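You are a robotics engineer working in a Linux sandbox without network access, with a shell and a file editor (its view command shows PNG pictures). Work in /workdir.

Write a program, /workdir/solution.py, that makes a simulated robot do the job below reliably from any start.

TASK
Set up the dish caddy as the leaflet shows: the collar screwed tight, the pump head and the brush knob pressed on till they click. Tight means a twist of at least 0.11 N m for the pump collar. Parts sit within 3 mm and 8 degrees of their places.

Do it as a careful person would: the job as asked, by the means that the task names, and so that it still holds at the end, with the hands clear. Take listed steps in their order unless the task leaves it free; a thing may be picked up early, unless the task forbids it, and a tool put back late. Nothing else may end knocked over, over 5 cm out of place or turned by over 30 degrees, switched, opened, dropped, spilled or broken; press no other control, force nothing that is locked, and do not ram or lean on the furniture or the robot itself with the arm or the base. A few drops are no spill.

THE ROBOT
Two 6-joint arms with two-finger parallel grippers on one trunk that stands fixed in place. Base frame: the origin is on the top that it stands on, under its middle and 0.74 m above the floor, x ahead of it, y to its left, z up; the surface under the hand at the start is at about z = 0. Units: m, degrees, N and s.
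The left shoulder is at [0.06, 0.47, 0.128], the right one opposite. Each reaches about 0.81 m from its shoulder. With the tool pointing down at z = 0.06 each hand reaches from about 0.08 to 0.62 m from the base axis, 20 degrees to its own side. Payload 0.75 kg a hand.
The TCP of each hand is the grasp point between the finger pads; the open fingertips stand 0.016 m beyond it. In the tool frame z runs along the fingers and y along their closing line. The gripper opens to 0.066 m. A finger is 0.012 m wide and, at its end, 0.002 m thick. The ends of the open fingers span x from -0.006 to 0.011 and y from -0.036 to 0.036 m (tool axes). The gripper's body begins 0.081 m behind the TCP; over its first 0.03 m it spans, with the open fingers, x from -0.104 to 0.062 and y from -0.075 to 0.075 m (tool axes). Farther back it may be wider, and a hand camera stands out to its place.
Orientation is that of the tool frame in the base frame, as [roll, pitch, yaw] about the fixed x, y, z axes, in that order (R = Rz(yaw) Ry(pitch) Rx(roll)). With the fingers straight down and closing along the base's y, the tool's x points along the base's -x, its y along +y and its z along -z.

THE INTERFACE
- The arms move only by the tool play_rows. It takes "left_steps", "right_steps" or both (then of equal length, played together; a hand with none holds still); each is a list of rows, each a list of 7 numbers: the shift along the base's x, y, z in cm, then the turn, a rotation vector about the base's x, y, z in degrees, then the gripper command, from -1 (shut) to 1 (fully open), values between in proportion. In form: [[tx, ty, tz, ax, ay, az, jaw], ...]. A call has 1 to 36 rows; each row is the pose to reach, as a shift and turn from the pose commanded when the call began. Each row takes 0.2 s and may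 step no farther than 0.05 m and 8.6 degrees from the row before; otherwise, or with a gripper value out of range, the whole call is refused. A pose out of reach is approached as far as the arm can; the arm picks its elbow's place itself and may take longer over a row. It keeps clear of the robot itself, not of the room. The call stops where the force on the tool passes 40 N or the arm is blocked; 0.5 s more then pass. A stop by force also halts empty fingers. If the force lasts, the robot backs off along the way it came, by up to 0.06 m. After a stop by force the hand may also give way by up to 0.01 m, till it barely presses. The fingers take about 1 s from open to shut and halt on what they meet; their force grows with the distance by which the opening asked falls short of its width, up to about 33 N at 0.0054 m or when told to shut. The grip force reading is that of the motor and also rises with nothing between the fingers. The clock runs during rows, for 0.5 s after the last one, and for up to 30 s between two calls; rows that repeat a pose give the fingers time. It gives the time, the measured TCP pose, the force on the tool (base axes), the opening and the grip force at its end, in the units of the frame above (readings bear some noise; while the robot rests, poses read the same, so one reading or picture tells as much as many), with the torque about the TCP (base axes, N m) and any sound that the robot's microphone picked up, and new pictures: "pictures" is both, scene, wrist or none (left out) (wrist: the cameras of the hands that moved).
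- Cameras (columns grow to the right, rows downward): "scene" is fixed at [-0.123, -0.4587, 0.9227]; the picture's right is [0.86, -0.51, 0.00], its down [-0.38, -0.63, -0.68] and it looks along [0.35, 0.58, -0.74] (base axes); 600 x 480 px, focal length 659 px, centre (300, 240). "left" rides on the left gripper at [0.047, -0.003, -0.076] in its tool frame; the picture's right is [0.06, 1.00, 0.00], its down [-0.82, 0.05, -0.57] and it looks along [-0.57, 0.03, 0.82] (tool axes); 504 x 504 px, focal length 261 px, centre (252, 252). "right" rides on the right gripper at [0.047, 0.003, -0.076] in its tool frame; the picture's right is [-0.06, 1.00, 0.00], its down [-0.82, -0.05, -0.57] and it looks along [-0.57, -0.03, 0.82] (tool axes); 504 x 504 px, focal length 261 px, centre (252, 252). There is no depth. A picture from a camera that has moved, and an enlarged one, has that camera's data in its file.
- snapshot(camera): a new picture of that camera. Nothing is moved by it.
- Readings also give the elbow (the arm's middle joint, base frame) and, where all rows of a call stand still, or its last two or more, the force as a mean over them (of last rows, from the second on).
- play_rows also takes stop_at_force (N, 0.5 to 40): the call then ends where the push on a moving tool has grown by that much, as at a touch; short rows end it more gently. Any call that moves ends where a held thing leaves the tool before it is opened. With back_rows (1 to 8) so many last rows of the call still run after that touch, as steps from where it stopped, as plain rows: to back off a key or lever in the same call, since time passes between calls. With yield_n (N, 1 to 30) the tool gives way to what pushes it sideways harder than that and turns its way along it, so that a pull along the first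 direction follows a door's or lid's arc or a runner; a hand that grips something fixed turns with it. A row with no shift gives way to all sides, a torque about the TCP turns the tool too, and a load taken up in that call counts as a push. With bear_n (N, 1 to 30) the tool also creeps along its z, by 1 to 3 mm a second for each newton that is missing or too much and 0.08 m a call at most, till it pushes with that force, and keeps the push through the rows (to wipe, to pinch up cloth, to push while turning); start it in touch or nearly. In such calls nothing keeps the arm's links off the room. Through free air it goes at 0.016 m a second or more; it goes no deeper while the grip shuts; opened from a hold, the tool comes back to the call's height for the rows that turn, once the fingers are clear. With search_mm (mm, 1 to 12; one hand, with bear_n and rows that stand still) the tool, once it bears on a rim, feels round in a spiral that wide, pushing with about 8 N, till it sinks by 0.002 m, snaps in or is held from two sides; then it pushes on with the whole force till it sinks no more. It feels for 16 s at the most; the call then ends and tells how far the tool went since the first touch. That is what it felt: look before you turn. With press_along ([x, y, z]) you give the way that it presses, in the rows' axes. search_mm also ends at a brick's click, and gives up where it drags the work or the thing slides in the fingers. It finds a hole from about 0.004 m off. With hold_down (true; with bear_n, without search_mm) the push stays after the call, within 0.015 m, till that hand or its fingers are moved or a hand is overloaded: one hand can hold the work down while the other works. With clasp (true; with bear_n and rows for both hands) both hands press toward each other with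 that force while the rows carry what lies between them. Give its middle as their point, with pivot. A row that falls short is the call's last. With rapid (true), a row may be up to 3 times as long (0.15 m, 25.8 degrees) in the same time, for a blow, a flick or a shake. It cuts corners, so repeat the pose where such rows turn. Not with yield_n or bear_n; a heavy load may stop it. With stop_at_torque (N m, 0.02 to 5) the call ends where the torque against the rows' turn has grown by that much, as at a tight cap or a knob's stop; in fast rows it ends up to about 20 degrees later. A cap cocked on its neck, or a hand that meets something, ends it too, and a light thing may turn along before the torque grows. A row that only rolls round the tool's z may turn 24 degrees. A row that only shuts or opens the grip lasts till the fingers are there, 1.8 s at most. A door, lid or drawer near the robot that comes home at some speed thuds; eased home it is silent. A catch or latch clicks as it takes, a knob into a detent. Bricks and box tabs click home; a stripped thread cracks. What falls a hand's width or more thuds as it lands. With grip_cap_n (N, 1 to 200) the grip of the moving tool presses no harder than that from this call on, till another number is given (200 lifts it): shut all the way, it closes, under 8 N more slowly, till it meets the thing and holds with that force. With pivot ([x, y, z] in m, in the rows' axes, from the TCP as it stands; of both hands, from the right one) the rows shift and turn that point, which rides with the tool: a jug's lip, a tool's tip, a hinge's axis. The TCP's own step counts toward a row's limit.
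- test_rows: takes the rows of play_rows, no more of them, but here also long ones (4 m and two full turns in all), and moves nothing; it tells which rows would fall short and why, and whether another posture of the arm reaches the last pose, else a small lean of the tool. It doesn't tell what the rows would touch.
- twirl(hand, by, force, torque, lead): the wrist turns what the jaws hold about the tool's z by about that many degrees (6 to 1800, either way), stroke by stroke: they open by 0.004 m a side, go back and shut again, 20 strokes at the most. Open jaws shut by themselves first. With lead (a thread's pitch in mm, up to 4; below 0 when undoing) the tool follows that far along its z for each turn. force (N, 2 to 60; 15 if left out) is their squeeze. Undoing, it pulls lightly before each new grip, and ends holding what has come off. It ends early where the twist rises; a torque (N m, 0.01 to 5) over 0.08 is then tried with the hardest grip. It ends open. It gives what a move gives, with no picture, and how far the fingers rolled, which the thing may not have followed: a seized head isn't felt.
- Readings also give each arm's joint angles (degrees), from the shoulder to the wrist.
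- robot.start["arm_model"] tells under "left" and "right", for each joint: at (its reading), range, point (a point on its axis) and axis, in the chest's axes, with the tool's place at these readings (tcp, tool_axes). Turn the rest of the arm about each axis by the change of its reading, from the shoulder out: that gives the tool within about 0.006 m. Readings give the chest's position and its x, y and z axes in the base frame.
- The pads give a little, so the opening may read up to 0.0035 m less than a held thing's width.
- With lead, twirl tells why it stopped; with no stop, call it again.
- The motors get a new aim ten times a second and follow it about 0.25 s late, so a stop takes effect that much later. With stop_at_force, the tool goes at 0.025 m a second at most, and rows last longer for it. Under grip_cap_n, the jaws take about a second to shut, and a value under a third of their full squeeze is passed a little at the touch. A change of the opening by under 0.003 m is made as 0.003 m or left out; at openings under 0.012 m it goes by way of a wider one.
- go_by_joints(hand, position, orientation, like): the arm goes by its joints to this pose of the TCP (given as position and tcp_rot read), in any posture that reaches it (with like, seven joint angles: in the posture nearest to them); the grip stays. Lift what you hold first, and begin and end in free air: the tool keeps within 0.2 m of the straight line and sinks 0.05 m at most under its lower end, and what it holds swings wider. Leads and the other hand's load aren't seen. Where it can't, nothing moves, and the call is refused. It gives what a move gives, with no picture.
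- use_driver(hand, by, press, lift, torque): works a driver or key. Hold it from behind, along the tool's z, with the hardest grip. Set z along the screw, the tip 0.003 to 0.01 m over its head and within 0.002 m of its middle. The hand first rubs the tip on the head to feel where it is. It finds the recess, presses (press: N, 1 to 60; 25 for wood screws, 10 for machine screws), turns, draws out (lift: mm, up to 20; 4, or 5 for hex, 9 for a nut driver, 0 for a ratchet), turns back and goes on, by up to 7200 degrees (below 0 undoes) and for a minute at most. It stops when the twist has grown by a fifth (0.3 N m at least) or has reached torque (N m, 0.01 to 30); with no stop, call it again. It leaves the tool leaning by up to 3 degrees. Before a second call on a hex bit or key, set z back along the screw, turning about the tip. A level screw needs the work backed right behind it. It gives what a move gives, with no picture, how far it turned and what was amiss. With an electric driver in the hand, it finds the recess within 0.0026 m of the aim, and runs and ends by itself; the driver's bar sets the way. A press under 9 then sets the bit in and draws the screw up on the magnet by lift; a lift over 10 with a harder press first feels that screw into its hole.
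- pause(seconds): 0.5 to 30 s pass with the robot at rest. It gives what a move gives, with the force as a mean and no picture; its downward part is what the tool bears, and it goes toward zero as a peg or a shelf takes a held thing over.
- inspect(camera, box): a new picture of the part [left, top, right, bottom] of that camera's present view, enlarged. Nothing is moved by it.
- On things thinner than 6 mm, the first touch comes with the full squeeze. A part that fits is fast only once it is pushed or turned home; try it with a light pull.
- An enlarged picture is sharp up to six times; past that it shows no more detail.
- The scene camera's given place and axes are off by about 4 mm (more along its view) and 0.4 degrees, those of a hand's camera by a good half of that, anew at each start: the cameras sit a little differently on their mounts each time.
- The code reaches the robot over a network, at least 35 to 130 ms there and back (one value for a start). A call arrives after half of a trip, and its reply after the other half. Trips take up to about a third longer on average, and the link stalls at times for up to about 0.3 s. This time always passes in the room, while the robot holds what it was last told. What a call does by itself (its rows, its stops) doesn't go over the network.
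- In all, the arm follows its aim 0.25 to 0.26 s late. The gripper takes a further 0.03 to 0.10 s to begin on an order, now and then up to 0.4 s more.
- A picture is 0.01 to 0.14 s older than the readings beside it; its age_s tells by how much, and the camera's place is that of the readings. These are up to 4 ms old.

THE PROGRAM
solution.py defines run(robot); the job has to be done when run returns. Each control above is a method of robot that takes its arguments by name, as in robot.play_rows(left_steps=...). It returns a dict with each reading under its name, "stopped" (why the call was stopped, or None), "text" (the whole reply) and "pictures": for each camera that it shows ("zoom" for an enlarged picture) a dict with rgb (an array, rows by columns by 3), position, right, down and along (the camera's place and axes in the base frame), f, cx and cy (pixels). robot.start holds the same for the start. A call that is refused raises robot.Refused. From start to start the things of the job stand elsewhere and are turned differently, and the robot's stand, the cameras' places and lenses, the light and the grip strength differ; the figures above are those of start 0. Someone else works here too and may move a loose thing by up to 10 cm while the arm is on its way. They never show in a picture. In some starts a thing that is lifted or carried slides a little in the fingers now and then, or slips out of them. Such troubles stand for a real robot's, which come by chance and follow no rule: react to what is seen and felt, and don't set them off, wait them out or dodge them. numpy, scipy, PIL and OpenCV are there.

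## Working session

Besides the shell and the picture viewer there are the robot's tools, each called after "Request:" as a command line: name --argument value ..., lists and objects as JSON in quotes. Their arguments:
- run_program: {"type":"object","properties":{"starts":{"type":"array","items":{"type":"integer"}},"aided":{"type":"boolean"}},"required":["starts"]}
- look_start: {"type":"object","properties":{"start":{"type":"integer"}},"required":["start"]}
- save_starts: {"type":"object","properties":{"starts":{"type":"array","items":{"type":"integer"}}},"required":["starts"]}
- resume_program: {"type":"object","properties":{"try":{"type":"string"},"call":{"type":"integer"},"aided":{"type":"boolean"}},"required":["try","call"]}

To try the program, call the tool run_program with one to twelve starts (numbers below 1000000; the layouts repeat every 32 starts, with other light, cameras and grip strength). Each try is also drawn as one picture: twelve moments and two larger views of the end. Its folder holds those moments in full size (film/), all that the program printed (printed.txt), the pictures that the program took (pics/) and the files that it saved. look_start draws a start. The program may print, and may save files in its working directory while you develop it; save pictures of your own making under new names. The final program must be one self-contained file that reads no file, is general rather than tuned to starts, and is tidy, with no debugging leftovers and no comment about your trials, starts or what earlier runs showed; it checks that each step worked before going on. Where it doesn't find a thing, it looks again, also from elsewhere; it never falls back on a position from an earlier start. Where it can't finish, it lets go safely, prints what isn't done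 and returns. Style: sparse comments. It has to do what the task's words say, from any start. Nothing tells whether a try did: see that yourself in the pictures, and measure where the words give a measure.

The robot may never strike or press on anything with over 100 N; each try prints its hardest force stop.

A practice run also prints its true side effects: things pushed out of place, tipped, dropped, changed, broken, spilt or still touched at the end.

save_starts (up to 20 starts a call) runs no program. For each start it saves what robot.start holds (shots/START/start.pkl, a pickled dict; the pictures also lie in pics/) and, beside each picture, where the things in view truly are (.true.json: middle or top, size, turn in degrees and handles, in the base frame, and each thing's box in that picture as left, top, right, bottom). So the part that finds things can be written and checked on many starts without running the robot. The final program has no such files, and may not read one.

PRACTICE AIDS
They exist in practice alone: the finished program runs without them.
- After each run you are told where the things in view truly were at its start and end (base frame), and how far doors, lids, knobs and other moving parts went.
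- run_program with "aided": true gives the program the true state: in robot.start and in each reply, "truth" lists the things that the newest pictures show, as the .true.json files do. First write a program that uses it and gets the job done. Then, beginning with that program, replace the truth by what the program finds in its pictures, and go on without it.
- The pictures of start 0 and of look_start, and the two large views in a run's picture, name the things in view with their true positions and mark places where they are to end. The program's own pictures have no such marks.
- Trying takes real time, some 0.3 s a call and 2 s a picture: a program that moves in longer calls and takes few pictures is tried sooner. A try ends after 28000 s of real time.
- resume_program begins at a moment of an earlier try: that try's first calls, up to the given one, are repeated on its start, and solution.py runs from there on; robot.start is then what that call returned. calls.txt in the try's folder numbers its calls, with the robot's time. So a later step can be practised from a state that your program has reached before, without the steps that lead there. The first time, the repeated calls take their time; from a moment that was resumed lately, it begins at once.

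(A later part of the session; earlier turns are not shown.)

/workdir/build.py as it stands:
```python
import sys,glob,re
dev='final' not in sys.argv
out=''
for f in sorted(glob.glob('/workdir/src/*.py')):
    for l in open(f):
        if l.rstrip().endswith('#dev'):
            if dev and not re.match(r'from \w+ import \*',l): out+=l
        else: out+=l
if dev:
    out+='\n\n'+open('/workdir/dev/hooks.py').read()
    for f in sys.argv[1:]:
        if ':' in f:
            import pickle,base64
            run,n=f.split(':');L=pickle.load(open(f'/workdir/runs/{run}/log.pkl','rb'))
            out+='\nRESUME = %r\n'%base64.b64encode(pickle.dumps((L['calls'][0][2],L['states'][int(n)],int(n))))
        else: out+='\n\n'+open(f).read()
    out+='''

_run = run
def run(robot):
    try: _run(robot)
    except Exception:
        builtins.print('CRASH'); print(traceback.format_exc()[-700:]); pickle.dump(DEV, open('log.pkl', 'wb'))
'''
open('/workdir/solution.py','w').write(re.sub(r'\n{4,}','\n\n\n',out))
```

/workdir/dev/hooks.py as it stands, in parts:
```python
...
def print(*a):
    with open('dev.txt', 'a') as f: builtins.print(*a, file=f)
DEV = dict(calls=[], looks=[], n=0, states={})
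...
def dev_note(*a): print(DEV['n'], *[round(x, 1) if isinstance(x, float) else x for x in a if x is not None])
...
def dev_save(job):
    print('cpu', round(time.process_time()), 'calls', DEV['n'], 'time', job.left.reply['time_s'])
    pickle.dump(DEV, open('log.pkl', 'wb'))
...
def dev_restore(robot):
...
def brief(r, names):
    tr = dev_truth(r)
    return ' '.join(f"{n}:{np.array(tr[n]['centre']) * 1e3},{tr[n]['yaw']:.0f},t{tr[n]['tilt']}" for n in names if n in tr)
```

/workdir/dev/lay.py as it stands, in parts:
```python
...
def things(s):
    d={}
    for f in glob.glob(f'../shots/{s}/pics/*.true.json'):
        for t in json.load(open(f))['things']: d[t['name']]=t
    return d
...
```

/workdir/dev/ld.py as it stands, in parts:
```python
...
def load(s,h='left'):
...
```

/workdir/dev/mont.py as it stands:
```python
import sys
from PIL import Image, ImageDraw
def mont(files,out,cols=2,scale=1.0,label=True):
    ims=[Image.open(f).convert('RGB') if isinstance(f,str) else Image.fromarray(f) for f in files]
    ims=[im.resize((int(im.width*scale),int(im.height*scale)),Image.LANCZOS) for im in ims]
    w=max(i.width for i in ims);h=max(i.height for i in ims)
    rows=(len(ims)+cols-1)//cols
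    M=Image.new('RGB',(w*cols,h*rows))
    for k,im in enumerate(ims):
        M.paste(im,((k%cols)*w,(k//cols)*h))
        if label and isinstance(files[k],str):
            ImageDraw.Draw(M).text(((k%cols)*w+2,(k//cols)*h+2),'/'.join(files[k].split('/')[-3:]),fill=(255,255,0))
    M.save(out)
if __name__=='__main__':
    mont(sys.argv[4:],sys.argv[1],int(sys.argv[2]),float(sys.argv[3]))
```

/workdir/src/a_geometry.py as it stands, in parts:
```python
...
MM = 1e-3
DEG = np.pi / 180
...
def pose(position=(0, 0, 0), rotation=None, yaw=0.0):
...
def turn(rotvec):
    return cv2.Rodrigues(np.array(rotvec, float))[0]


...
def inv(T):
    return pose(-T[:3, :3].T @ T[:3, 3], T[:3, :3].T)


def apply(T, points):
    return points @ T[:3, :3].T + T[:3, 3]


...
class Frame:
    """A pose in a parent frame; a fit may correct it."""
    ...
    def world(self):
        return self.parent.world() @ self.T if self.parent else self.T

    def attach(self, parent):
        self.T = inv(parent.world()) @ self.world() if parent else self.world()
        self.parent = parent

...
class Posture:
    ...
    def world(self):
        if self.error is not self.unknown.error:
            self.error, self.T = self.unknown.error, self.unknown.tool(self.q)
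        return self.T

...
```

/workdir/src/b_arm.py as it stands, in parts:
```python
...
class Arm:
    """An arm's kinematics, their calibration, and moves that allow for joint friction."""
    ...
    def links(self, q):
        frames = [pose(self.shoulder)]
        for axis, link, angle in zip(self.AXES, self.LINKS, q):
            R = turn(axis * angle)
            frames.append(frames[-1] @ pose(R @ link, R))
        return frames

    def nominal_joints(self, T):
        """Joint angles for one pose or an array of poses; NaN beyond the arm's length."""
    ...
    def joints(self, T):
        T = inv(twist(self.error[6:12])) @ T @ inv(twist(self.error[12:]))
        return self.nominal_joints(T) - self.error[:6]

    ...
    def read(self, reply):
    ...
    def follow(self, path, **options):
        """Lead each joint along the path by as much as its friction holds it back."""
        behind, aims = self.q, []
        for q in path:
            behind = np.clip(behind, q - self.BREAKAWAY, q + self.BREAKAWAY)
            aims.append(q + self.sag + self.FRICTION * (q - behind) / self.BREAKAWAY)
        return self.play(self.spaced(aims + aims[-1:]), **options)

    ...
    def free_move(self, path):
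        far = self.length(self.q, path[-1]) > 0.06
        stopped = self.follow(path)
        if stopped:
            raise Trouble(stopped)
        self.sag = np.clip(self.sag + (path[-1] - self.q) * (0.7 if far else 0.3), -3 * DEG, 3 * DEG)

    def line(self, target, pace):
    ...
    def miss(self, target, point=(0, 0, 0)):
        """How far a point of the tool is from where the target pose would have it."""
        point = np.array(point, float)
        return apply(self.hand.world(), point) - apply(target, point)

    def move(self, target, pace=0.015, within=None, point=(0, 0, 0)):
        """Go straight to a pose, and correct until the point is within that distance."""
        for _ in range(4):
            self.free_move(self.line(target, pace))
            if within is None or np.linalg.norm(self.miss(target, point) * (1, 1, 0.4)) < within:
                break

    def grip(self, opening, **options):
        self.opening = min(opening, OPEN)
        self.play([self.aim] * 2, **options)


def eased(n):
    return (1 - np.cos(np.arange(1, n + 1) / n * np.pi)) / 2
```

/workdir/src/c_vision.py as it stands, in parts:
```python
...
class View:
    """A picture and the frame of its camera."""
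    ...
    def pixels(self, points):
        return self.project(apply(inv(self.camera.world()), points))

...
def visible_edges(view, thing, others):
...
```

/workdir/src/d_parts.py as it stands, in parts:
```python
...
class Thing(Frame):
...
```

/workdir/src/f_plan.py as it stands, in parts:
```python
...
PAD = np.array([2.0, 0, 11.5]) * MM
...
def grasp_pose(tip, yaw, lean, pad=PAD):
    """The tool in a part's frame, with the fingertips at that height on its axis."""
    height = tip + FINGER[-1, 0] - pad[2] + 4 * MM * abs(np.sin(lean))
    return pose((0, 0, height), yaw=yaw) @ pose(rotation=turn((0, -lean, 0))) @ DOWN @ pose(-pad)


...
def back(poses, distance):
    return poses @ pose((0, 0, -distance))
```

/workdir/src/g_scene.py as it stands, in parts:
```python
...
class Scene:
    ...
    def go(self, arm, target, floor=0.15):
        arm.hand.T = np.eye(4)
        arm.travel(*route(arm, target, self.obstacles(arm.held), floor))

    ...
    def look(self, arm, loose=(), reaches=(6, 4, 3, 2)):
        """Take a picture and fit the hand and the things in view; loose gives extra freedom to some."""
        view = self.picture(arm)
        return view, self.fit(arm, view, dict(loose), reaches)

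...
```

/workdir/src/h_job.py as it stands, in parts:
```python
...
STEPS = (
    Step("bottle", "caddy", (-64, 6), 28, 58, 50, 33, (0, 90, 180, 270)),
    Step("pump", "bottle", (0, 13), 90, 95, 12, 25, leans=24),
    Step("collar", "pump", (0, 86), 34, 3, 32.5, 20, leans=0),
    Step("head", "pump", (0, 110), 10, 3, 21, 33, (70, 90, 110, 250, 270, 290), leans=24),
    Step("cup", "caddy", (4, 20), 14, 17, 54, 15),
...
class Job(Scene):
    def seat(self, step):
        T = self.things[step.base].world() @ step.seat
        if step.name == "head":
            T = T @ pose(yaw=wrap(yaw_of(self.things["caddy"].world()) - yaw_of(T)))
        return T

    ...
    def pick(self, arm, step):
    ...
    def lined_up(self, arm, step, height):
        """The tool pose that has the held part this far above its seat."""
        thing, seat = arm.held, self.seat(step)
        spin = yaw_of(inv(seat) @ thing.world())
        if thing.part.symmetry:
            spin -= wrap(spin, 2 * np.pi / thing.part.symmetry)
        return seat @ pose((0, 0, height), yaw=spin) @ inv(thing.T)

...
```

View /workdir/start0/pics/000_scene.png

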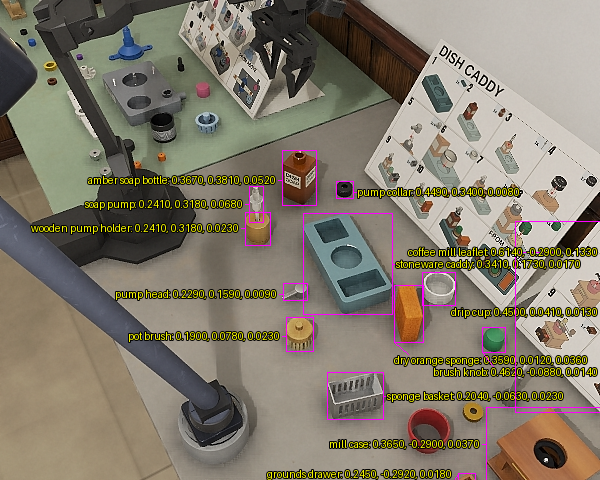

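```bash
cd /workdir && cat > dev/x_col.py <<'EOF'
def run(robot):
    job = dev_restore(robot); arm = job.left; step = STEPS[2]
    job.things['pump'].T = job.seat(STEPS[1]); job.things['pump'].attach(None) if False else None
    job.things['pump'].T = STEPS[1].seat
    spin = job.pick(arm, step)
    thing = arm.held; foot = thing.T[:3, 3]
    job.go(arm, job.seat(step) @ pose((0, 0, step.depth + 0.016), yaw=spin) @ inv(thing.T), 0.03)
    for h in (step.depth + .006, 0.022, 0.013):
        job.look(arm); foot = thing.T[:3, 3]
        t = job.lined_up(arm, step, h); arm.move(t, within=.5 * MM, point=foot); dev_note('offer', h / MM, arm.miss(t, foot) / MM)
    for h in (0.007, 0.002, -0.002):
        t = job.lined_up(arm, step, h); arm.follow(arm.line(t, .006)); off = arm.miss(t, foot); dev_note('down', h / MM, off / MM, np.array(arm.reply['left_force']), arm.reply.get('heard'))
        if off[2] > .0025: break
    job.look(arm); print(brief(arm.reply, ['collar', 'bottle', 'pump']))
    arm.follow([arm.q]); thing.attach(job.things['pump']); arm.held = None
    arm.grip(step.ajar + .004, grip_cap_n=200)
    job.look(arm); print(brief(arm.reply, ['collar', 'bottle', 'pump']))
    thing.T = step.seat
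    def at(roll, sink):
        T = pose(job.seat(step)[:3, 3] - (0, 0, sink)) @ grasp_pose(-.002, 0, 0, PAD * (0, 1, 1))
        q5 = arm.joints(T @ inv(arm.hand.T))[5]
        return T @ pose(yaw=roll - q5)
    sink = 0
    for stroke in range(3):
        n = int(abs(arm.q[5] + 155 * DEG) / (7 * DEG)) + 2
        arm.free_move([arm.joints(at(arm.q[5] + (-155 * DEG - arm.q[5]) * s, sink) @ inv(arm.hand.T)) for s in eased(n)])
        job.look(arm); thing.T = step.seat
        arm.move(at(-155 * DEG, sink), within=.6 * MM)
        arm.grip(0, grip_cap_n=15); arm.grip(0); print('width', arm.width)
        a = -155
        while a < 150:
            path = [arm.joints(at((a + d) * DEG, sink + .001 + d / 120 * MM) @ inv(arm.hand.T)) for d in range(4, 21, 4)]
            a += 20; sink += 20 / 120 * MM
            arm.follow(path, pictures='wrist'); r = arm.reply
            print(DEV['n'], a, 'lag %.2f tz %.2f Fz %.0f' % ((path[-1][5] - arm.q[5]) / DEG, r['left_torque'][2], r['left_force'][2]), arm.miss(at(a * DEG, 0)) / MM, r.get('heard', ''), brief(r, ['collar', 'caddy', 'bottle']))
            if abs(r['left_torque'][2]) > .17: DEV['hi'] = DEV.get('hi', 0) + 1
            if DEV.get('hi', 0) > 1: break
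        arm.follow([arm.q]); arm.grip(step.ajar + .004)
        if DEV.get('hi', 0) > 1: break
    arm.move(back(arm.hand.world(), .05)); job.look(arm); print(brief(arm.reply, ['collar', 'bottle', 'pump', 'caddy']))
    dev_save(job)
EOF
python3 build.py 011_start2:83 dev/x_col.py; tail -3 runs/011_start2/calls.txt | cut -c1-200; sed -n 82,86p runs/011_start2/calls.txt | cut -c1-160
```

```text
303 592.3 s play_rows
304 594.6 s play_rows
305 595.4 s play_rows
82 179.3 s play_rows
83 180.2 s play_rows
84 185.3 s play_rows
85 186.1 s play_rows
86 187.7 s play_rows
```

Request:
resume_program --try "011_start2" --call 83 --aided true

```text
start 2: the program ran to its end; ended at 364 s after 98 calls; force stops 0; side effects: none; picture: runs/012_start2/film.png
truly, at the start (base frame, m): stoneware caddy middle [0.377, 0.212, 0.017], turned -77.0 degrees; amber soap bottle middle [0.256, 0.088, 0.052], turned -86.0 degrees; soap pump middle [0.345, 0.384, 0.068], turned -107.0 degrees; drip cup middle [0.125, 0.257, 0.013], turned -50.0 degrees; pot brush middle [0.321, -0.021, 0.023], turned 126.0 degrees; sponge basket middle [0.177, 0.139, 0.023], turned -29.0 degrees; dry orange sponge middle [0.413, 0.041, 0.036], turned 137.0 degrees; pump collar middle [0.373, 0.499, 0.008], turned -93.0 degrees; pump head middle [0.275, 0.179, 0.009], turned 168.0 degrees; brush knob middle [0.34, 0.067, 0.014], turned 47.0 degrees; bean hopper middle [0.265, -0.115, 0.017], turned -90.0 degrees; knurled grind nut middle [0.35, -0.12, 0.005], turned -90.0 degrees; burr shaft middle [0.415, -0.13, 0.052], turned -90.0 degrees; mill case middle [0.365, -0.24, 0.037], turned -90.0 degrees; grounds drawer middle [0.245, -0.242, 0.018], turned 0.0 degrees; wooden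 pump holder middle [0.345, 0.384, 0.023], turned -107.0 degrees
truly, at the end (base frame, m): stoneware caddy middle [0.378, 0.212, 0.017], turned -77.0 degrees; amber soap bottle middle [0.363, 0.274, 0.058], turned -77.0 degrees; soap pump middle [0.364, 0.274, 0.079], turned -128.0 degrees; drip cup middle [0.125, 0.257, 0.013], turned -50.0 degrees; pot brush middle [0.321, -0.021, 0.023], turned 126.0 degrees; sponge basket middle [0.177, 0.139, 0.023], turned -29.0 degrees; dry orange sponge middle [0.413, 0.041, 0.036], turned 137.0 degrees; pump collar middle [0.363, 0.274, 0.106], turned -144.0 degrees; pump head middle [0.275, 0.179, 0.009], turned 168.0 degrees; brush knob middle [0.34, 0.067, 0.014], turned 47.0 degrees; wooden pump holder middle [0.346, 0.385, 0.023], turned -107.0 degrees; dish caddy leaflet middle [0.566, 0.299, 0.133], turned -90.0 degrees; mill crank middle [0.255, -0.377, 0.019], turned -90.0 degrees; shaft bridge middle [0.325, -0.37, 0.008], turned -90.0 degrees; burr ring middle [0.405, -0.365, 0.012], turned -90.0 degrees; mill case middle [0.365, -0.24, 0.037], turned -90.0 degrees
```

```bash
cd /workdir && cat runs/012_start2/dev.txt | sed 's/caddy:\[37[78]\. 212\.  17\.\],-77,t0//' | cut -c1-170; cat runs/012_start2/printed.txt | tail
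```

```text
plan collar [  2.7  15.  315.    0. ]
85 look holder:0.81 collar:0.74 [-0.1  0.1  0.2  0.   0.  -0. ] 
87 at grasp [0.1 0.1 0.6]
89 gripped 31.6 19.1
90 look collar:0.60 [ 0.  0.  0.  0. -0.  0.] 
90 in hand [ 0.9  0.2 -0.1 -0.8  0.6  0.1]
93 look caddy:0.83 holder:0.79 head:0.80 collar:0.53 bottle:0.69 pump:0.68 [-0.   0.1 -0.2 -0.   0.  -0. ] held err [-0.9 -0.6 -0. ] tilt 1.5/1
96 offer 40.0 [ 0.3  0.3 -0.1]
97 look caddy:0.83 holder:0.78 head:0.69 collar:0.55 bottle:0.63 pump:0.73 [ 0.  -0.  -0.1 -0.1  0.   0. ] held err [-0.6 -0.7 -0.8] tilt 0.5/1
100 offer 22.0 [-0.4  0.  -0.2]
101 look caddy:0.84 holder:0.80 head:0.70 collar:0.59 bottle:0.64 pump:0.72 [-0.1  0.  -0.2 -0.1  0.  -0. ] held err [-0.8 -1.  -0.8] tilt 0.2/1
102 offer 13.0 [-0.4  0.1  0.2]
103 down 7.0 [-0.5  0.2  0.1] [ 0.6 -1.6  5.6]
104 down 2.0 [-0.1  0.1  0.9] [ 0.1 -0.1  6.3]
105 down -2.0 [ 0.2 -0.2  1.7] [ 2.7 -1.7 10. ]
106 look caddy:0.82 holder:0.73 head:0.67 collar:0.60 bottle:0.66 pump:0.65 [-0.   0.1 -0.3  0.   0.  -0. ] held err [-0.9 -0.5  0.3] tilt 1.2/0
collar:[363. 274. 112.],-133,t0 bottle:[363. 274.  58.],-77,t0 pump:[362. 274.  79.],-127,t0
109 look caddy:0.81 holder:0.73 head:0.65 collar:0.68 bottle:0.70 pump:0.70 [ 0.  -0.1  0.2 -0.1 -0.  -0. ] 
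collar:[363. 274. 113.],-133,t0 bottle:[363. 274.  58.],-77,t0 pump:[363. 274.  79.],-127,t0
111 look caddy:0.87 holder:0.65 head:0.73 collar:0.67 bottle:0.70 pump:0.63 [-0.1 -0.1 -0.1 -0.2 -0.   0. ] 
width 0.0318
118 -135 lag 0.11 tz -0.01 Fz 14 [ 0.8 -0.4  0.5]  collar:[363. 274. 112.],-153,t0  bottle:[363. 274.  57.],-77,t0
119 -115 lag 0.38 tz 0.04 Fz 10 [ 0.7 -0.7  0.2]  collar:[363. 274. 112.],-173,t0  bottle:[363. 274.  57.],-77,t0
120 -95 lag 0.30 tz 0.02 Fz 11 [ 0.7 -0.8  0.1]  collar:[363. 274. 112.],167,t0  bottle:[363. 274.  57.],-77,t0
121 -75 lag -0.24 tz 0.00 Fz 17 [ 0.5 -0.6 -0.2]  collar:[363. 274. 112.],147,t0  bottle:[363. 274.  57.],-77,t0
122 -55 lag -0.24 tz 0.04 Fz 12 [ 0.5 -0.7 -0.3]  collar:[364. 274. 112.],127,t0  bottle:[363. 274.  57.],-77,t0
123 -35 lag -0.32 tz 0.02 Fz 13 [ 0.8 -0.7 -0.4]  collar:[364. 273. 112.],107,t0  bottle:[364. 274.  58.],-77,t0
124 -15 lag -1.01 tz 0.01 Fz 6 [ 1.1 -0.8 -0.6]  collar:[364. 273. 111.],86,t1  bottle:[364. 274.  58.],-77,t1
125 5 lag -1.29 tz 0.00 Fz 5 [ 0.8 -1.2 -0.6]  collar:[364. 273. 111.],66,t1  bottle:[364. 273.  58.],-77,t1
126 25 lag -1.31 tz 0.01 Fz 2 [ 0.7 -1.3 -0.7]  collar:[364. 272. 111.],46,t1  bottle:[364. 273.  58.],-77,t1
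127 45 lag -1.29 tz 0.08 Fz 3 [ 0.9 -1.5 -1. ]  collar:[364. 272. 111.],26,t1  bottle:[364. 273.  58.],-77,t1
128 65 lag -1.61 tz 0.06 Fz 13 [ 0.7 -1.  -1.5]  collar:[364. 273. 111.],6,t1  bottle:[363. 273.  58.],-77,t1
129 85 lag -1.10 tz 0.05 Fz 8 [ 0.5 -0.  -2.1]  collar:[363. 274. 110.],-13,t0  bottle:[363. 274.  57.],-77,t0
130 105 lag -1.41 tz 0.04 Fz 6 [ 0.2  0.2 -2.3]  collar:[363. 274. 110.],-34,t0  bottle:[363. 274.  57.],-77,t0
131 125 lag -0.64 tz 0.08 Fz 5 [-0.1 -0.2 -1.9]  collar:[363. 274. 110.],-53,t0  bottle:[363. 274.  58.],-77,t0
132 145 lag -0.41 tz 0.07 Fz 4 [-0.5 -0.4 -2.1]  collar:[362. 274. 110.],-74,t0  bottle:[363. 274.  58.],-77,t0
133 165 lag -0.07 tz 0.06 Fz 4 [-0.4 -0.3 -2.6]  collar:[362. 274. 110.],-93,t0  bottle:[363. 274.  58.],-77,t0
138 look caddy:0.90 holder:0.77 head:0.73 collar:0.41 bottle:0.71 pump:0.67 [-0.1 -0.1  0.  -0.2  0.  -0. ] 
width 0.0319
145 -135 lag 0.68 tz 0.07 Fz 0 [-0.   0.1 -4.3]  collar:[363. 274. 110.],-113,t0  bottle:[363. 274.  58.],-78,t0
146 -115 lag 0.02 tz 0.05 Fz -0 [ 0.4  0.  -4.6]  collar:[363. 274. 110.],-133,t0  bottle:[363. 274.  58.],-78,t0
147 -95 lag 0.19 tz 0.03 Fz 2 [ 0.3 -0.8 -4.8]  collar:[363. 273. 110.],-153,t0  bottle:[363. 274.  58.],-77,t0
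148 -75 lag 0.31 tz 0.03 Fz 4 [ 0.4 -0.8 -5. ]  collar:[364. 273. 109.],-173,t0  bottle:[364. 274.  58.],-77,t0
149 -55 lag -0.14 tz -0.03 Fz 2 [ 1.2 -0.1 -5.2]  collar:[364. 274. 109.],167,t0  bottle:[364. 274.  58.],-77,t0
150 -35 lag -0.54 tz 0.04 Fz 4 [ 1.4 -0.4 -5.5]  collar:[364. 273. 109.],147,t1  bottle:[364. 274.  58.],-77,t1
151 -15 lag -0.90 tz 0.01 Fz 4 [ 1.3 -0.6 -5.6]  collar:[364. 273. 109.],127,t1  bottle:[364. 273.  58.],-77,t1
152 5 lag -1.10 tz 0.06 Fz 2 [ 1.2 -0.5 -5.7]  collar:[364. 273. 109.],107,t1  bottle:[364. 273.  58.],-77,t1
153 25 lag -1.22 tz 0.07 Fz 0 [ 0.7 -0.3 -5.8]  collar:[364. 273. 109.],87,t1  bottle:[363. 274.  58.],-78,t1
154 45 lag -1.10 tz 0.11 Fz 0 [ 0.1 -0.5 -6.2]  collar:[363. 273. 109.],67,t1  bottle:[363. 274.  58.],-78,t1
155 65 lag -1.40 tz 0.04 Fz 0 [-0.2 -0.5 -5.8]  collar:[363. 273. 109.],47,t1  bottle:[363. 274.  58.],-77,t1
156 85 lag -1.19 tz 0.10 Fz -1 [-0.6 -0.5 -5. ]  collar:[362. 273. 110.],27,t1  bottle:[363. 274.  59.],-77,t1
157 105 lag -1.08 tz 0.08 Fz 2 [-0.9  0.7 -6.4]  collar:[362. 274. 108.],7,t1  bottle:[362. 274.  58.],-78,t1
158 125 lag -0.64 tz 0.06 Fz 0 [ 0.1  0.3 -4.4]  collar:[363. 274. 110.],-13,t0  bottle:[363. 274.  60.],-77,t0
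159 145 lag -0.45 tz 0.03 Fz 1 [-0.4  0.4 -5.5]  collar:[362. 274. 109.],-32,t0  bottle:[363. 274.  59.],-78,t0
160 165 lag -0.28 tz 0.05 Fz 0 [-0.7  0.2 -5.6]  collar:[362. 274. 109.],-53,t0  bottle:[363. 274.  59.],-78,t0
165 look caddy:0.90 holder:0.57 head:0.76 collar:0.37 bottle:0.76 pump:0.67 [-0.   0.1  0.  -0.1  0.   0. ] 
width 0.0322
172 -135 lag 0.37 tz 0.10 Fz 5 [ 0.2 -0.6 -5.8]  collar:[363. 274. 107.],-72,t0  bottle:[363. 274.  58.],-78,t0
173 -115 lag 0.28 tz 0.03 Fz 10 [ 0.6 -0.7 -6.4]  collar:[364. 274. 107.],-92,t0  bottle:[364. 274.  58.],-77,t0
174 -95 lag 0.13 tz 0.04 Fz 3 [ 0.6 -0.6 -6.4]  collar:[364. 274. 107.],-112,t1  bottle:[364. 274.  58.],-77,t1
175 -75 lag -0.16 tz -0.02 Fz 11 [ 0.6 -0.8 -6.8]  collar:[365. 273. 107.],-132,t1  bottle:[364. 274.  58.],-77,t1
176 -55 lag 0.27 tz 0.21 Fz 6 [ 1.  -0.5 -7.3]  collar:[364. 273. 107.],-143,t1  bottle:[364. 274.  58.],-78,t1
177 -35 lag 0.87 tz 0.51 Fz 11 [-0.7 -1.  -6.6]  collar:[367. 273. 107.],-145,t2  bottle:[365. 274.  58.],-78,t2
181 look caddy:0.81 holder:0.79 collar:0.34 bottle:0.77 pump:0.43 [ 0.   0.   0.2 -0.1  0.1  0. ] 
collar:[363. 274. 106.],-144,t0 bottle:[363. 274.  58.],-77,t0 pump:[364. 274.  79.],-128,t0 
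cpu 2 calls 181 time 363.8
```

```bash
cd /workdir
cd dev && python3 lay.py | cut -c1-190
```

```text
bean hopper 8 [ 0.215 -0.165  0.017] [ 0.265 -0.115  0.017] [0.06, 0.06, 0.034] -90.0 -90.0
burr shaft 13 [ 0.365 -0.18   0.052] [ 0.415 -0.13   0.052] [0.028, 0.028, 0.103] -90.0 -90.0
coarse strainer 3 [0.25  0.67  0.019] [0.25  0.72  0.019] [0.051, 0.051, 0.038] -90.0 -90.0
coffee mill leaflet 24 [ 0.564 -0.29   0.133] [ 0.614 -0.24   0.133] [0.42, 0.193, 0.265] -90.0 -90.0
dish caddy leaflet 7 [0.555 0.16  0.133] [0.609 0.221 0.133] [0.42, 0.193, 0.265] -91.0 -90.0
grounds drawer 10 [ 0.195 -0.292  0.018] [ 0.245 -0.242  0.018] [0.064, 0.094, 0.035] 0.0 0.0
knurled grind nut 10 [ 0.3   -0.17   0.005] [ 0.35  -0.12   0.005] [0.03, 0.03, 0.009] -90.0 -90.0
mill case 32 [ 0.315 -0.29   0.037] [ 0.365 -0.24   0.037] [0.1, 0.1, 0.074] -90.0 -90.0
spray jet 1 [0.17  0.62  0.007] [0.17  0.62  0.007] [0.016, 0.016, 0.013] -90.0 -90.0
0  shaft knob 0.359 far cup:0.58/0.64 knob:0.69/0.55
1  shaft basket 0.382 far basket:0.60/0.60
2  shaft brush 0.144 far 
3  shaft brush 0.382 far 
4  shaft sponge 0.328 far sponge:0.57/0.49
5 leaf [0.564, 0.21] -90.0 foot 0.467 maxx collar 0.415 shaft brush 0.304 far brush:0.58/0.46
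6 leaf [0.564, 0.16] -90.0 foot 0.467 maxx head 0.412 shaft sponge 0.114 far sponge:0.61/0.44
7  shaft basket 0.316 far basket:0.61/0.52
8  shaft cup 0.339 far cup:0.64/0.48 sponge:0.57/0.57 knob:0.57/0.46
9  shaft basket 0.355 far basket:0.56/0.41
10  shaft head 0.098 far head:0.60/0.54
11  shaft knob 0.370 far basket:0.57/0.58
12 leaf [0.564, 0.16] -90.0 foot 0.467 maxx cup 0.38 shaft sponge 0.102 far sponge:0.63/0.50
13  shaft knob 0.155 far knob:0.56/0.48
14 leaf [0.555, 0.177] -90.0 foot 0.459 maxx pump 0.399 shaft sponge 0.151 far brush:0.57/0.38 sponge:0.57/0.46
15  far knob:0.59/0.56
16 leaf [0.564, 0.16] -90.0 foot 0.467 maxx head 0.406 shaft sponge 0.142 far sponge:0.58/0.51
17  far basket:0.62/0.56 sponge:0.66/0.47
18 leaf [0.609, 0.221] -91.0 foot 0.512 maxx sponge 0.427 shaft brush 0.355 far sponge:0.61/0.58
19  shaft basket 0.425 far knob:0.56/0.64
20 leaf [0.564, 0.16] -90.0 foot 0.467 maxx head 0.416 shaft brush 0.168 far brush:0.56/0.54
21  shaft brush 0.358 far sponge:0.57/0.57
22  shaft knob 0.364 far knob:0.60/0.49
23  shaft sponge 0.324 far sponge:0.65/0.55
24  shaft sponge 0.154 far sponge:0.56/0.49
25  shaft knob 0.127 far sponge:0.62/0.54 knob:0.59/0.48
26  shaft basket 0.427 far 
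27  shaft brush 0.367 far brush:0.56/0.56 knob:0.60/0.61
28  shaft sponge 0.365 far knob:0.59/0.56
29  shaft sponge 0.160 far sponge:0.56/0.52
30  shaft brush 0.188 far 
31  shaft sponge 0.384 far sponge:0.65/0.57
```

```bash
cd /workdir && ls runs/011_start2/pics | head -30; python3 dev/mont.py tmp/m.png 4 0.6 $(ls runs/011_start2/pics/*left.png | sed -n 5,12p)
```

```text
000_left.json
000_left.png
000_right.json
000_right.png
000_scene.json
000_scene.png
004_left.json
004_left.png
006_left.json
006_left.png
007_left.json
007_left.png
009_left.json
009_left.png
012_left.json
012_left.png
014_left.json
014_left.png
017_left.json
017_left.png
019_left.json
019_left.png
022_left.json
022_left.png
026_left.json
026_left.png
031_left.json
031_left.png
034_left.json
034_left.png
```

View /workdir/tmp/m.png

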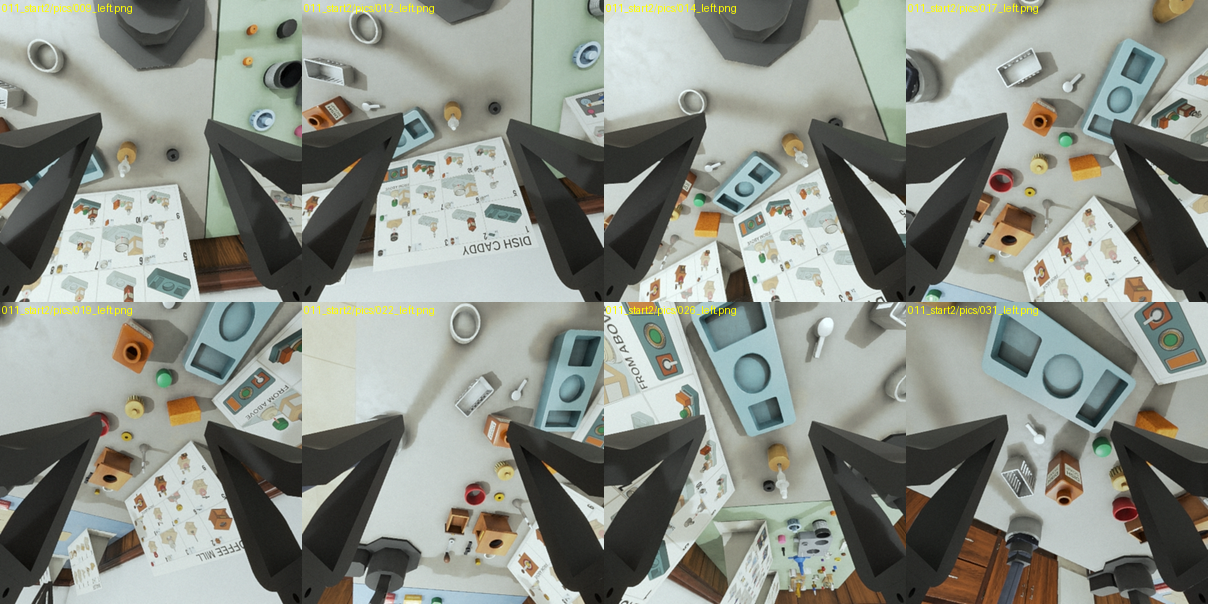

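```bash
cd /workdir/dev && cat > kreg.py <<'EOF'
import sys,pickle;sys.path.insert(0,'../src')
from b_arm import *
np.set_printoptions(precision=3,suppress=True,linewidth=200)
for run in sys.argv[1:]:
    L=pickle.load(open(f'../runs/{run}/log.pkl','rb'));st=L['calls'][0][2]
    A=Arm(type('R',(),dict(start=st)),'left');X=[];Y=[];Q=[]
    for n,s in L['states'].items():
        if n<10 or n>=len(L['calls']): continue
        r=L['calls'][n][2];A.read(r);F=A.links(A.q);p=F[-1][:3,3]
        J=np.array([np.r_[np.cross(f[:3,:3]@a,p-f[:3,3]),f[:3,:3]@a] for f,a in zip(F,A.AXES)])
        X.append(J@np.r_[r['left_force'],r['left_torque']]);Y.append((s['arms'][0]['aim']-A.q)/DEG);Q.append(A.q)
    X,Y,Q=map(np.array,(X,Y,Q));print(run,len(X))
    for j in range(6):
        G=np.c_[np.ones(len(X)),np.sin(Q[:,1]),np.sin(Q[:,1]+Q[:,2]),np.sin(Q[:,5]),np.cos(Q[:,5])]
        for M in(np.c_[X[:,j],G[:,0]],np.c_[X[:,j],G]):
            c=np.linalg.lstsq(M,Y[:,j],rcond=None)[0];print(j,c,'res',round((Y[:,j]-M@c).std(),3),end=' | ')
        print('sdY %.2f sdtau %.2f'%(Y[:,j].std(),X[:,j].std()))
EOF
python3 kreg.py 011_start2; ls ../runs/*/log.pkl
```

```text
011_start2 295
0 [-0.265 -0.215] res 0.315 | 0 [-0.153 -0.613  0.142  0.554 -0.387 -0.243] res 0.138 | sdY 0.33 sdtau 0.31
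1 [-0.25   0.004] res 0.897 | 1 [-0.248  4.643 -0.901 -4.908 -0.281  0.27 ] res 0.756 | sdY 1.02 sdtau 1.97
2 [-0.085 -0.412] res 0.545 | 2 [-0.117 -1.133 -0.62   1.17   0.457 -0.564] res 0.323 | sdY 0.60 sdtau 2.90
3 [0.703 0.31 ] res 0.569 | 3 [-0.046  1.227  0.09  -1.276  0.767  0.458] res 0.147 | sdY 0.58 sdtau 0.15
4 [ 0.024 -0.377] res 0.656 | 4 [ 0.079 -1.828  0.444  1.034 -0.618  0.799] res 0.294 | sdY 0.66 sdtau 1.58
5 [-3.621 -0.295] res 0.51 | 5 [-3.048 -2.94   0.06   3.009 -0.548 -0.315] res 0.251 | sdY 0.52 sdtau 0.03
../runs/004_start0/log.pkl
../runs/004_start32/log.pkl
../runs/005_start5/log.pkl
../runs/006_start0/log.pkl
../runs/006_start1/log.pkl
../runs/006_start13/log.pkl
../runs/006_start2/log.pkl
../runs/006_start7/log.pkl
../runs/007_start2/log.pkl
../runs/008_start2/log.pkl
../runs/009_start2/log.pkl
../runs/009_start3/log.pkl
../runs/010_start2/log.pkl
../runs/011_start2/log.pkl
../runs/012_start2/log.pkl
```

```bash
cd /workdir/dev && cat > kreg.py <<'EOF'
import sys,pickle;sys.path.insert(0,'../src')
from b_arm import *
from scipy.optimize import least_squares
np.set_printoptions(precision=3,suppress=True,linewidth=200)
for run in sys.argv[1:]:
    L=pickle.load(open(f'../runs/{run}/log.pkl','rb'));st=L['calls'][0][2]
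    A=Arm(type('R',(),dict(start=st)),'left');X=[];Y=[];Q=[];T0=A.links(A.q)[-1];C=T0.copy();N=[]
    print(run,st['left_position'],st['left_tcp_rot'],st['left_force'])
    for n,(name,kw,r) in enumerate(L['calls']):
        if name=='twirl' or r.get('stopped'): print('break',n);break
        if 'left_steps' not in kw: continue
        row=np.array(kw['left_steps'][-1]);C=pose(C[:3,3]+row[:3]/100,turn(row[3:6]*DEG)@C[:3,:3])
        A.read(r);F=A.links(A.q);p=F[-1][:3,3]
        J=np.array([np.r_[np.cross(f[:3,:3]@a,p-f[:3,3]),f[:3,:3]@a] for f,a in zip(F,A.AXES)])
        X.append(J@np.r_[r['left_force'],r['left_torque']]);Y.append(C);Q.append(A.q);N.append(n)
    X,Y,Q=map(np.array,(X,Y,Q))
    def f(p):
        aim=A.nominal_joints(pose(p[:3]*MM)@Y@pose(rotation=turn(p[3:6]*DEG)))
        g=np.zeros_like(Q);s1=np.sin(Q[:,1]+.2);s2=np.sin(Q[:,1]+Q[:,2]);s4=np.sin(Q[:,1]+Q[:,2]+Q[:,4])
        g[:,1]=p[12]*s1+p[13]*s2;g[:,2]=p[14]*s2+p[15]*s4;g[:,4]=p[16]*s4
        return (aim-Q)/DEG+X*p[6:12]-g
    s=least_squares(lambda p:f(p).ravel(),np.zeros(17),loss='soft_l1',f_scale=.2);p=s.x
    print(len(X),'shift',p[:3],'rot',p[3:6],'compl deg/Nm',p[6:12],'grav',p[12:],'res',f(p).std(0))
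    T=pose(p[:3]*MM)@T0@pose(rotation=turn(p[3:6]*DEG));print('first aim',T[:3,3],Rotation.from_matrix(T[:3,:3]).as_euler('xyz',degrees=True))
    if len(sys.argv)==2:
        for k in range(0,len(X),12): print(N[k],Q[k]/DEG,f(p)[k],X[k])
EOF
python3 kreg.py 011_start2 009_start3 008_start2 006_start0 2>&1 | tail -30
```

```text
011_start2 [0.3019, 0.2904, 0.3381] [179.8, -0.3, -180.0] [-0.1, -0.2, 0.5]
304 shift [-0.56   0.945  4.837] rot [ 0.472 -0.701 -0.001] compl deg/Nm [ 0.189  0.222  0.112  0.022 -0.061  2.239] grav [-0.952 -0.124 -0.491 -0.138 -1.053] res [0.131 0.728 0.24  0.15  0.263 0.228]
first aim [0.301 0.291 0.343] [-179.728    0.401 -179.998]
009_start3 [0.2921, 0.4394, 0.3271] [179.9, -0.4, 179.9] [0.5, -0.3, 0.3]
169 shift [ 4.553 -4.251  7.952] rot [ 0.064 -1.724 -0.045] compl deg/Nm [0.286 0.445 0.13  0.275 0.006 2.993] grav [ 4.133 -1.261 -1.981 -0.703 -2.197] res [0.141 0.521 0.199 0.134 0.212 0.188]
first aim [0.297 0.435 0.335] [179.964   1.324 179.943]
008_start2 [0.3019, 0.2904, 0.3381] [179.8, -0.3, -180.0] [-0.1, -0.2, 0.5]
353 shift [-1.461  0.991  4.961] rot [ 0.498 -0.815 -0.025] compl deg/Nm [ 0.279  0.379  0.11   0.082 -0.036  2.361] grav [-0.884 -0.664 -0.348 -0.001 -0.493] res [0.139 0.82  0.252 0.178 0.266 0.225]
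first aim [0.3   0.291 0.343] [-179.702    0.515 -179.975]
Traceback (most recent call last):
  File "/workdir/dev/kreg.py", line 6, in <module>
    L=pickle.load(open(f'../runs/{run}/log.pkl','rb'));st=L['calls'][0][2]
                                                          ~^^^^^^^^^
TypeError: list indices must be integers or slices, not str
```

```bash
cd /workdir/dev && cat > draw.py <<'EOF'
import sys,pickle,json,glob;sys.path.insert(0,'/workdir/src');sys.path.insert(0,'/workdir/dev')
from g_scene import *
from PIL import Image
from mont import mont
np.set_printoptions(precision=2,suppress=True,linewidth=200)
def looks(run):
    L=pickle.load(open(f'/workdir/runs/{run}/log.pkl','rb'))
    pics={}
    for f in glob.glob(f'/workdir/runs/{run}/pics/*.json'):
        if 'true' in f: continue
        j=json.load(open(f));pics[tuple(np.round(j['position'],4))+tuple(np.round(j['right'],3))]=f,j
    return L,pics
def picture(run,L,n,side='left'):
    off=L['n']-(len(L['calls'])-1)
    p=dict(L['calls'][n-off][2]['pictures'][side]);best=None
    for f in glob.glob(f'/workdir/runs/{run}/pics/*_{side}.json'):
        j=json.load(open(f));k=int(f.split('/')[-1][:3])
        d=np.abs(np.r_[np.subtract(j['position'],p['position']),np.subtract(j['right'],p['right'])]).sum()+1e-5*abs(k-n)
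        if best is None or d<best[0]: best=d,f
    p['rgb']=np.array(Image.open(best[1].replace('.json','.png')).convert('RGB'));return p
def view_of(run,L,lk):
    hand=Frame(lk['hand']);v=View(picture(run,L,lk['n'],lk['side']),Frame(lk['mount'],hand),lk['width'])
    return v,{n:Thing(n,T) for n,T in lk['things'].items()}
def overlay(v,things,s=2,mask=True):
    im=cv2.resize(v.rgb,None,fx=s,fy=s,interpolation=cv2.INTER_CUBIC)
    if mask:
        cs,_=cv2.findContours(cv2.resize(v.clear,None,fx=s,fy=s),cv2.RETR_LIST,cv2.CHAIN_APPROX_NONE);cv2.drawContours(im,cs,-1,(255,255,0),1)
    for t in things.values():
        e=visible_edges(v,t,things.values())
        for p in v.pixels(apply(t.world(),e[:,:3])): cv2.circle(im,tuple(np.round((p+.5)*s-.5).astype(int)),1,(255,0,0),-1)
    return im
if __name__=='__main__':
    run=sys.argv[1];L=pickle.load(open(f'/workdir/runs/{run}/log.pkl','rb'));ims=[]
    for n in map(int,sys.argv[2:]):
        lk=min(L['looks'],key=lambda l:abs(l['n']-n));im=overlay(*view_of(run,L,lk));cv2.putText(im,str(lk['n']),(5,30),0,1,(0,0,255),2);ims.append(im)
    mont(ims,'/workdir/tmp/m.png',min(len(ims),3 if len(ims)>4 else 2),(.5 if len(ims)>4 else .7) if len(ims)>1 else 1)
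EOF
python3 -c "
import pickle
L=pickle.load(open('../runs/011_start2/log.pkl','rb'));print([(l['n'],l['held'],round(l['width'],3)) for l in L['looks']])"; python3 draw.py 011_start2 34 63 96 85
```

```text
[(25, None, 0.066), (31, 'bottle', 0.049), (34, 'bottle', 0.049), (39, 'bottle', 0.049), (48, 'bottle', 0.049), (52, None, 0.057), (54, None, 0.036), (60, 'pump', 0.011), (63, 'pump', 0.011), (79, 'pump', 0.011), (83, None, 0.019), (85, None, 0.057), (90, 'collar', 0.032), (93, 'collar', 0.032), (96, 'collar', 0.032), (103, 'collar', 0.032), (178, None, 0.04), (181, None, 0.066), (187, 'cup', 0.053), (190, 'cup', 0.053), (195, 'cup', 0.053), (201, 'cup', 0.053), (205, None, 0.061), (207, None, 0.066), (216, 'brush', 0.043), (219, 'brush', 0.043), (221, 'brush', 0.043), (232, 'brush', 0.043), (236, None, 0.051), (239, None, 0.058), (241, None, 0.062), (247, 'basket', 0.037), (251, 'basket', 0.037), (254, 'basket', 0.037), (266, 'basket', 0.037), (270, None, 0.045), (273, None, 0.052), (281, 'sponge', 0.018), (285, 'sponge', 0.018), (290, 'sponge', 0.018), (301, 'sponge', 0.018), (305, None, 0.035)]
```

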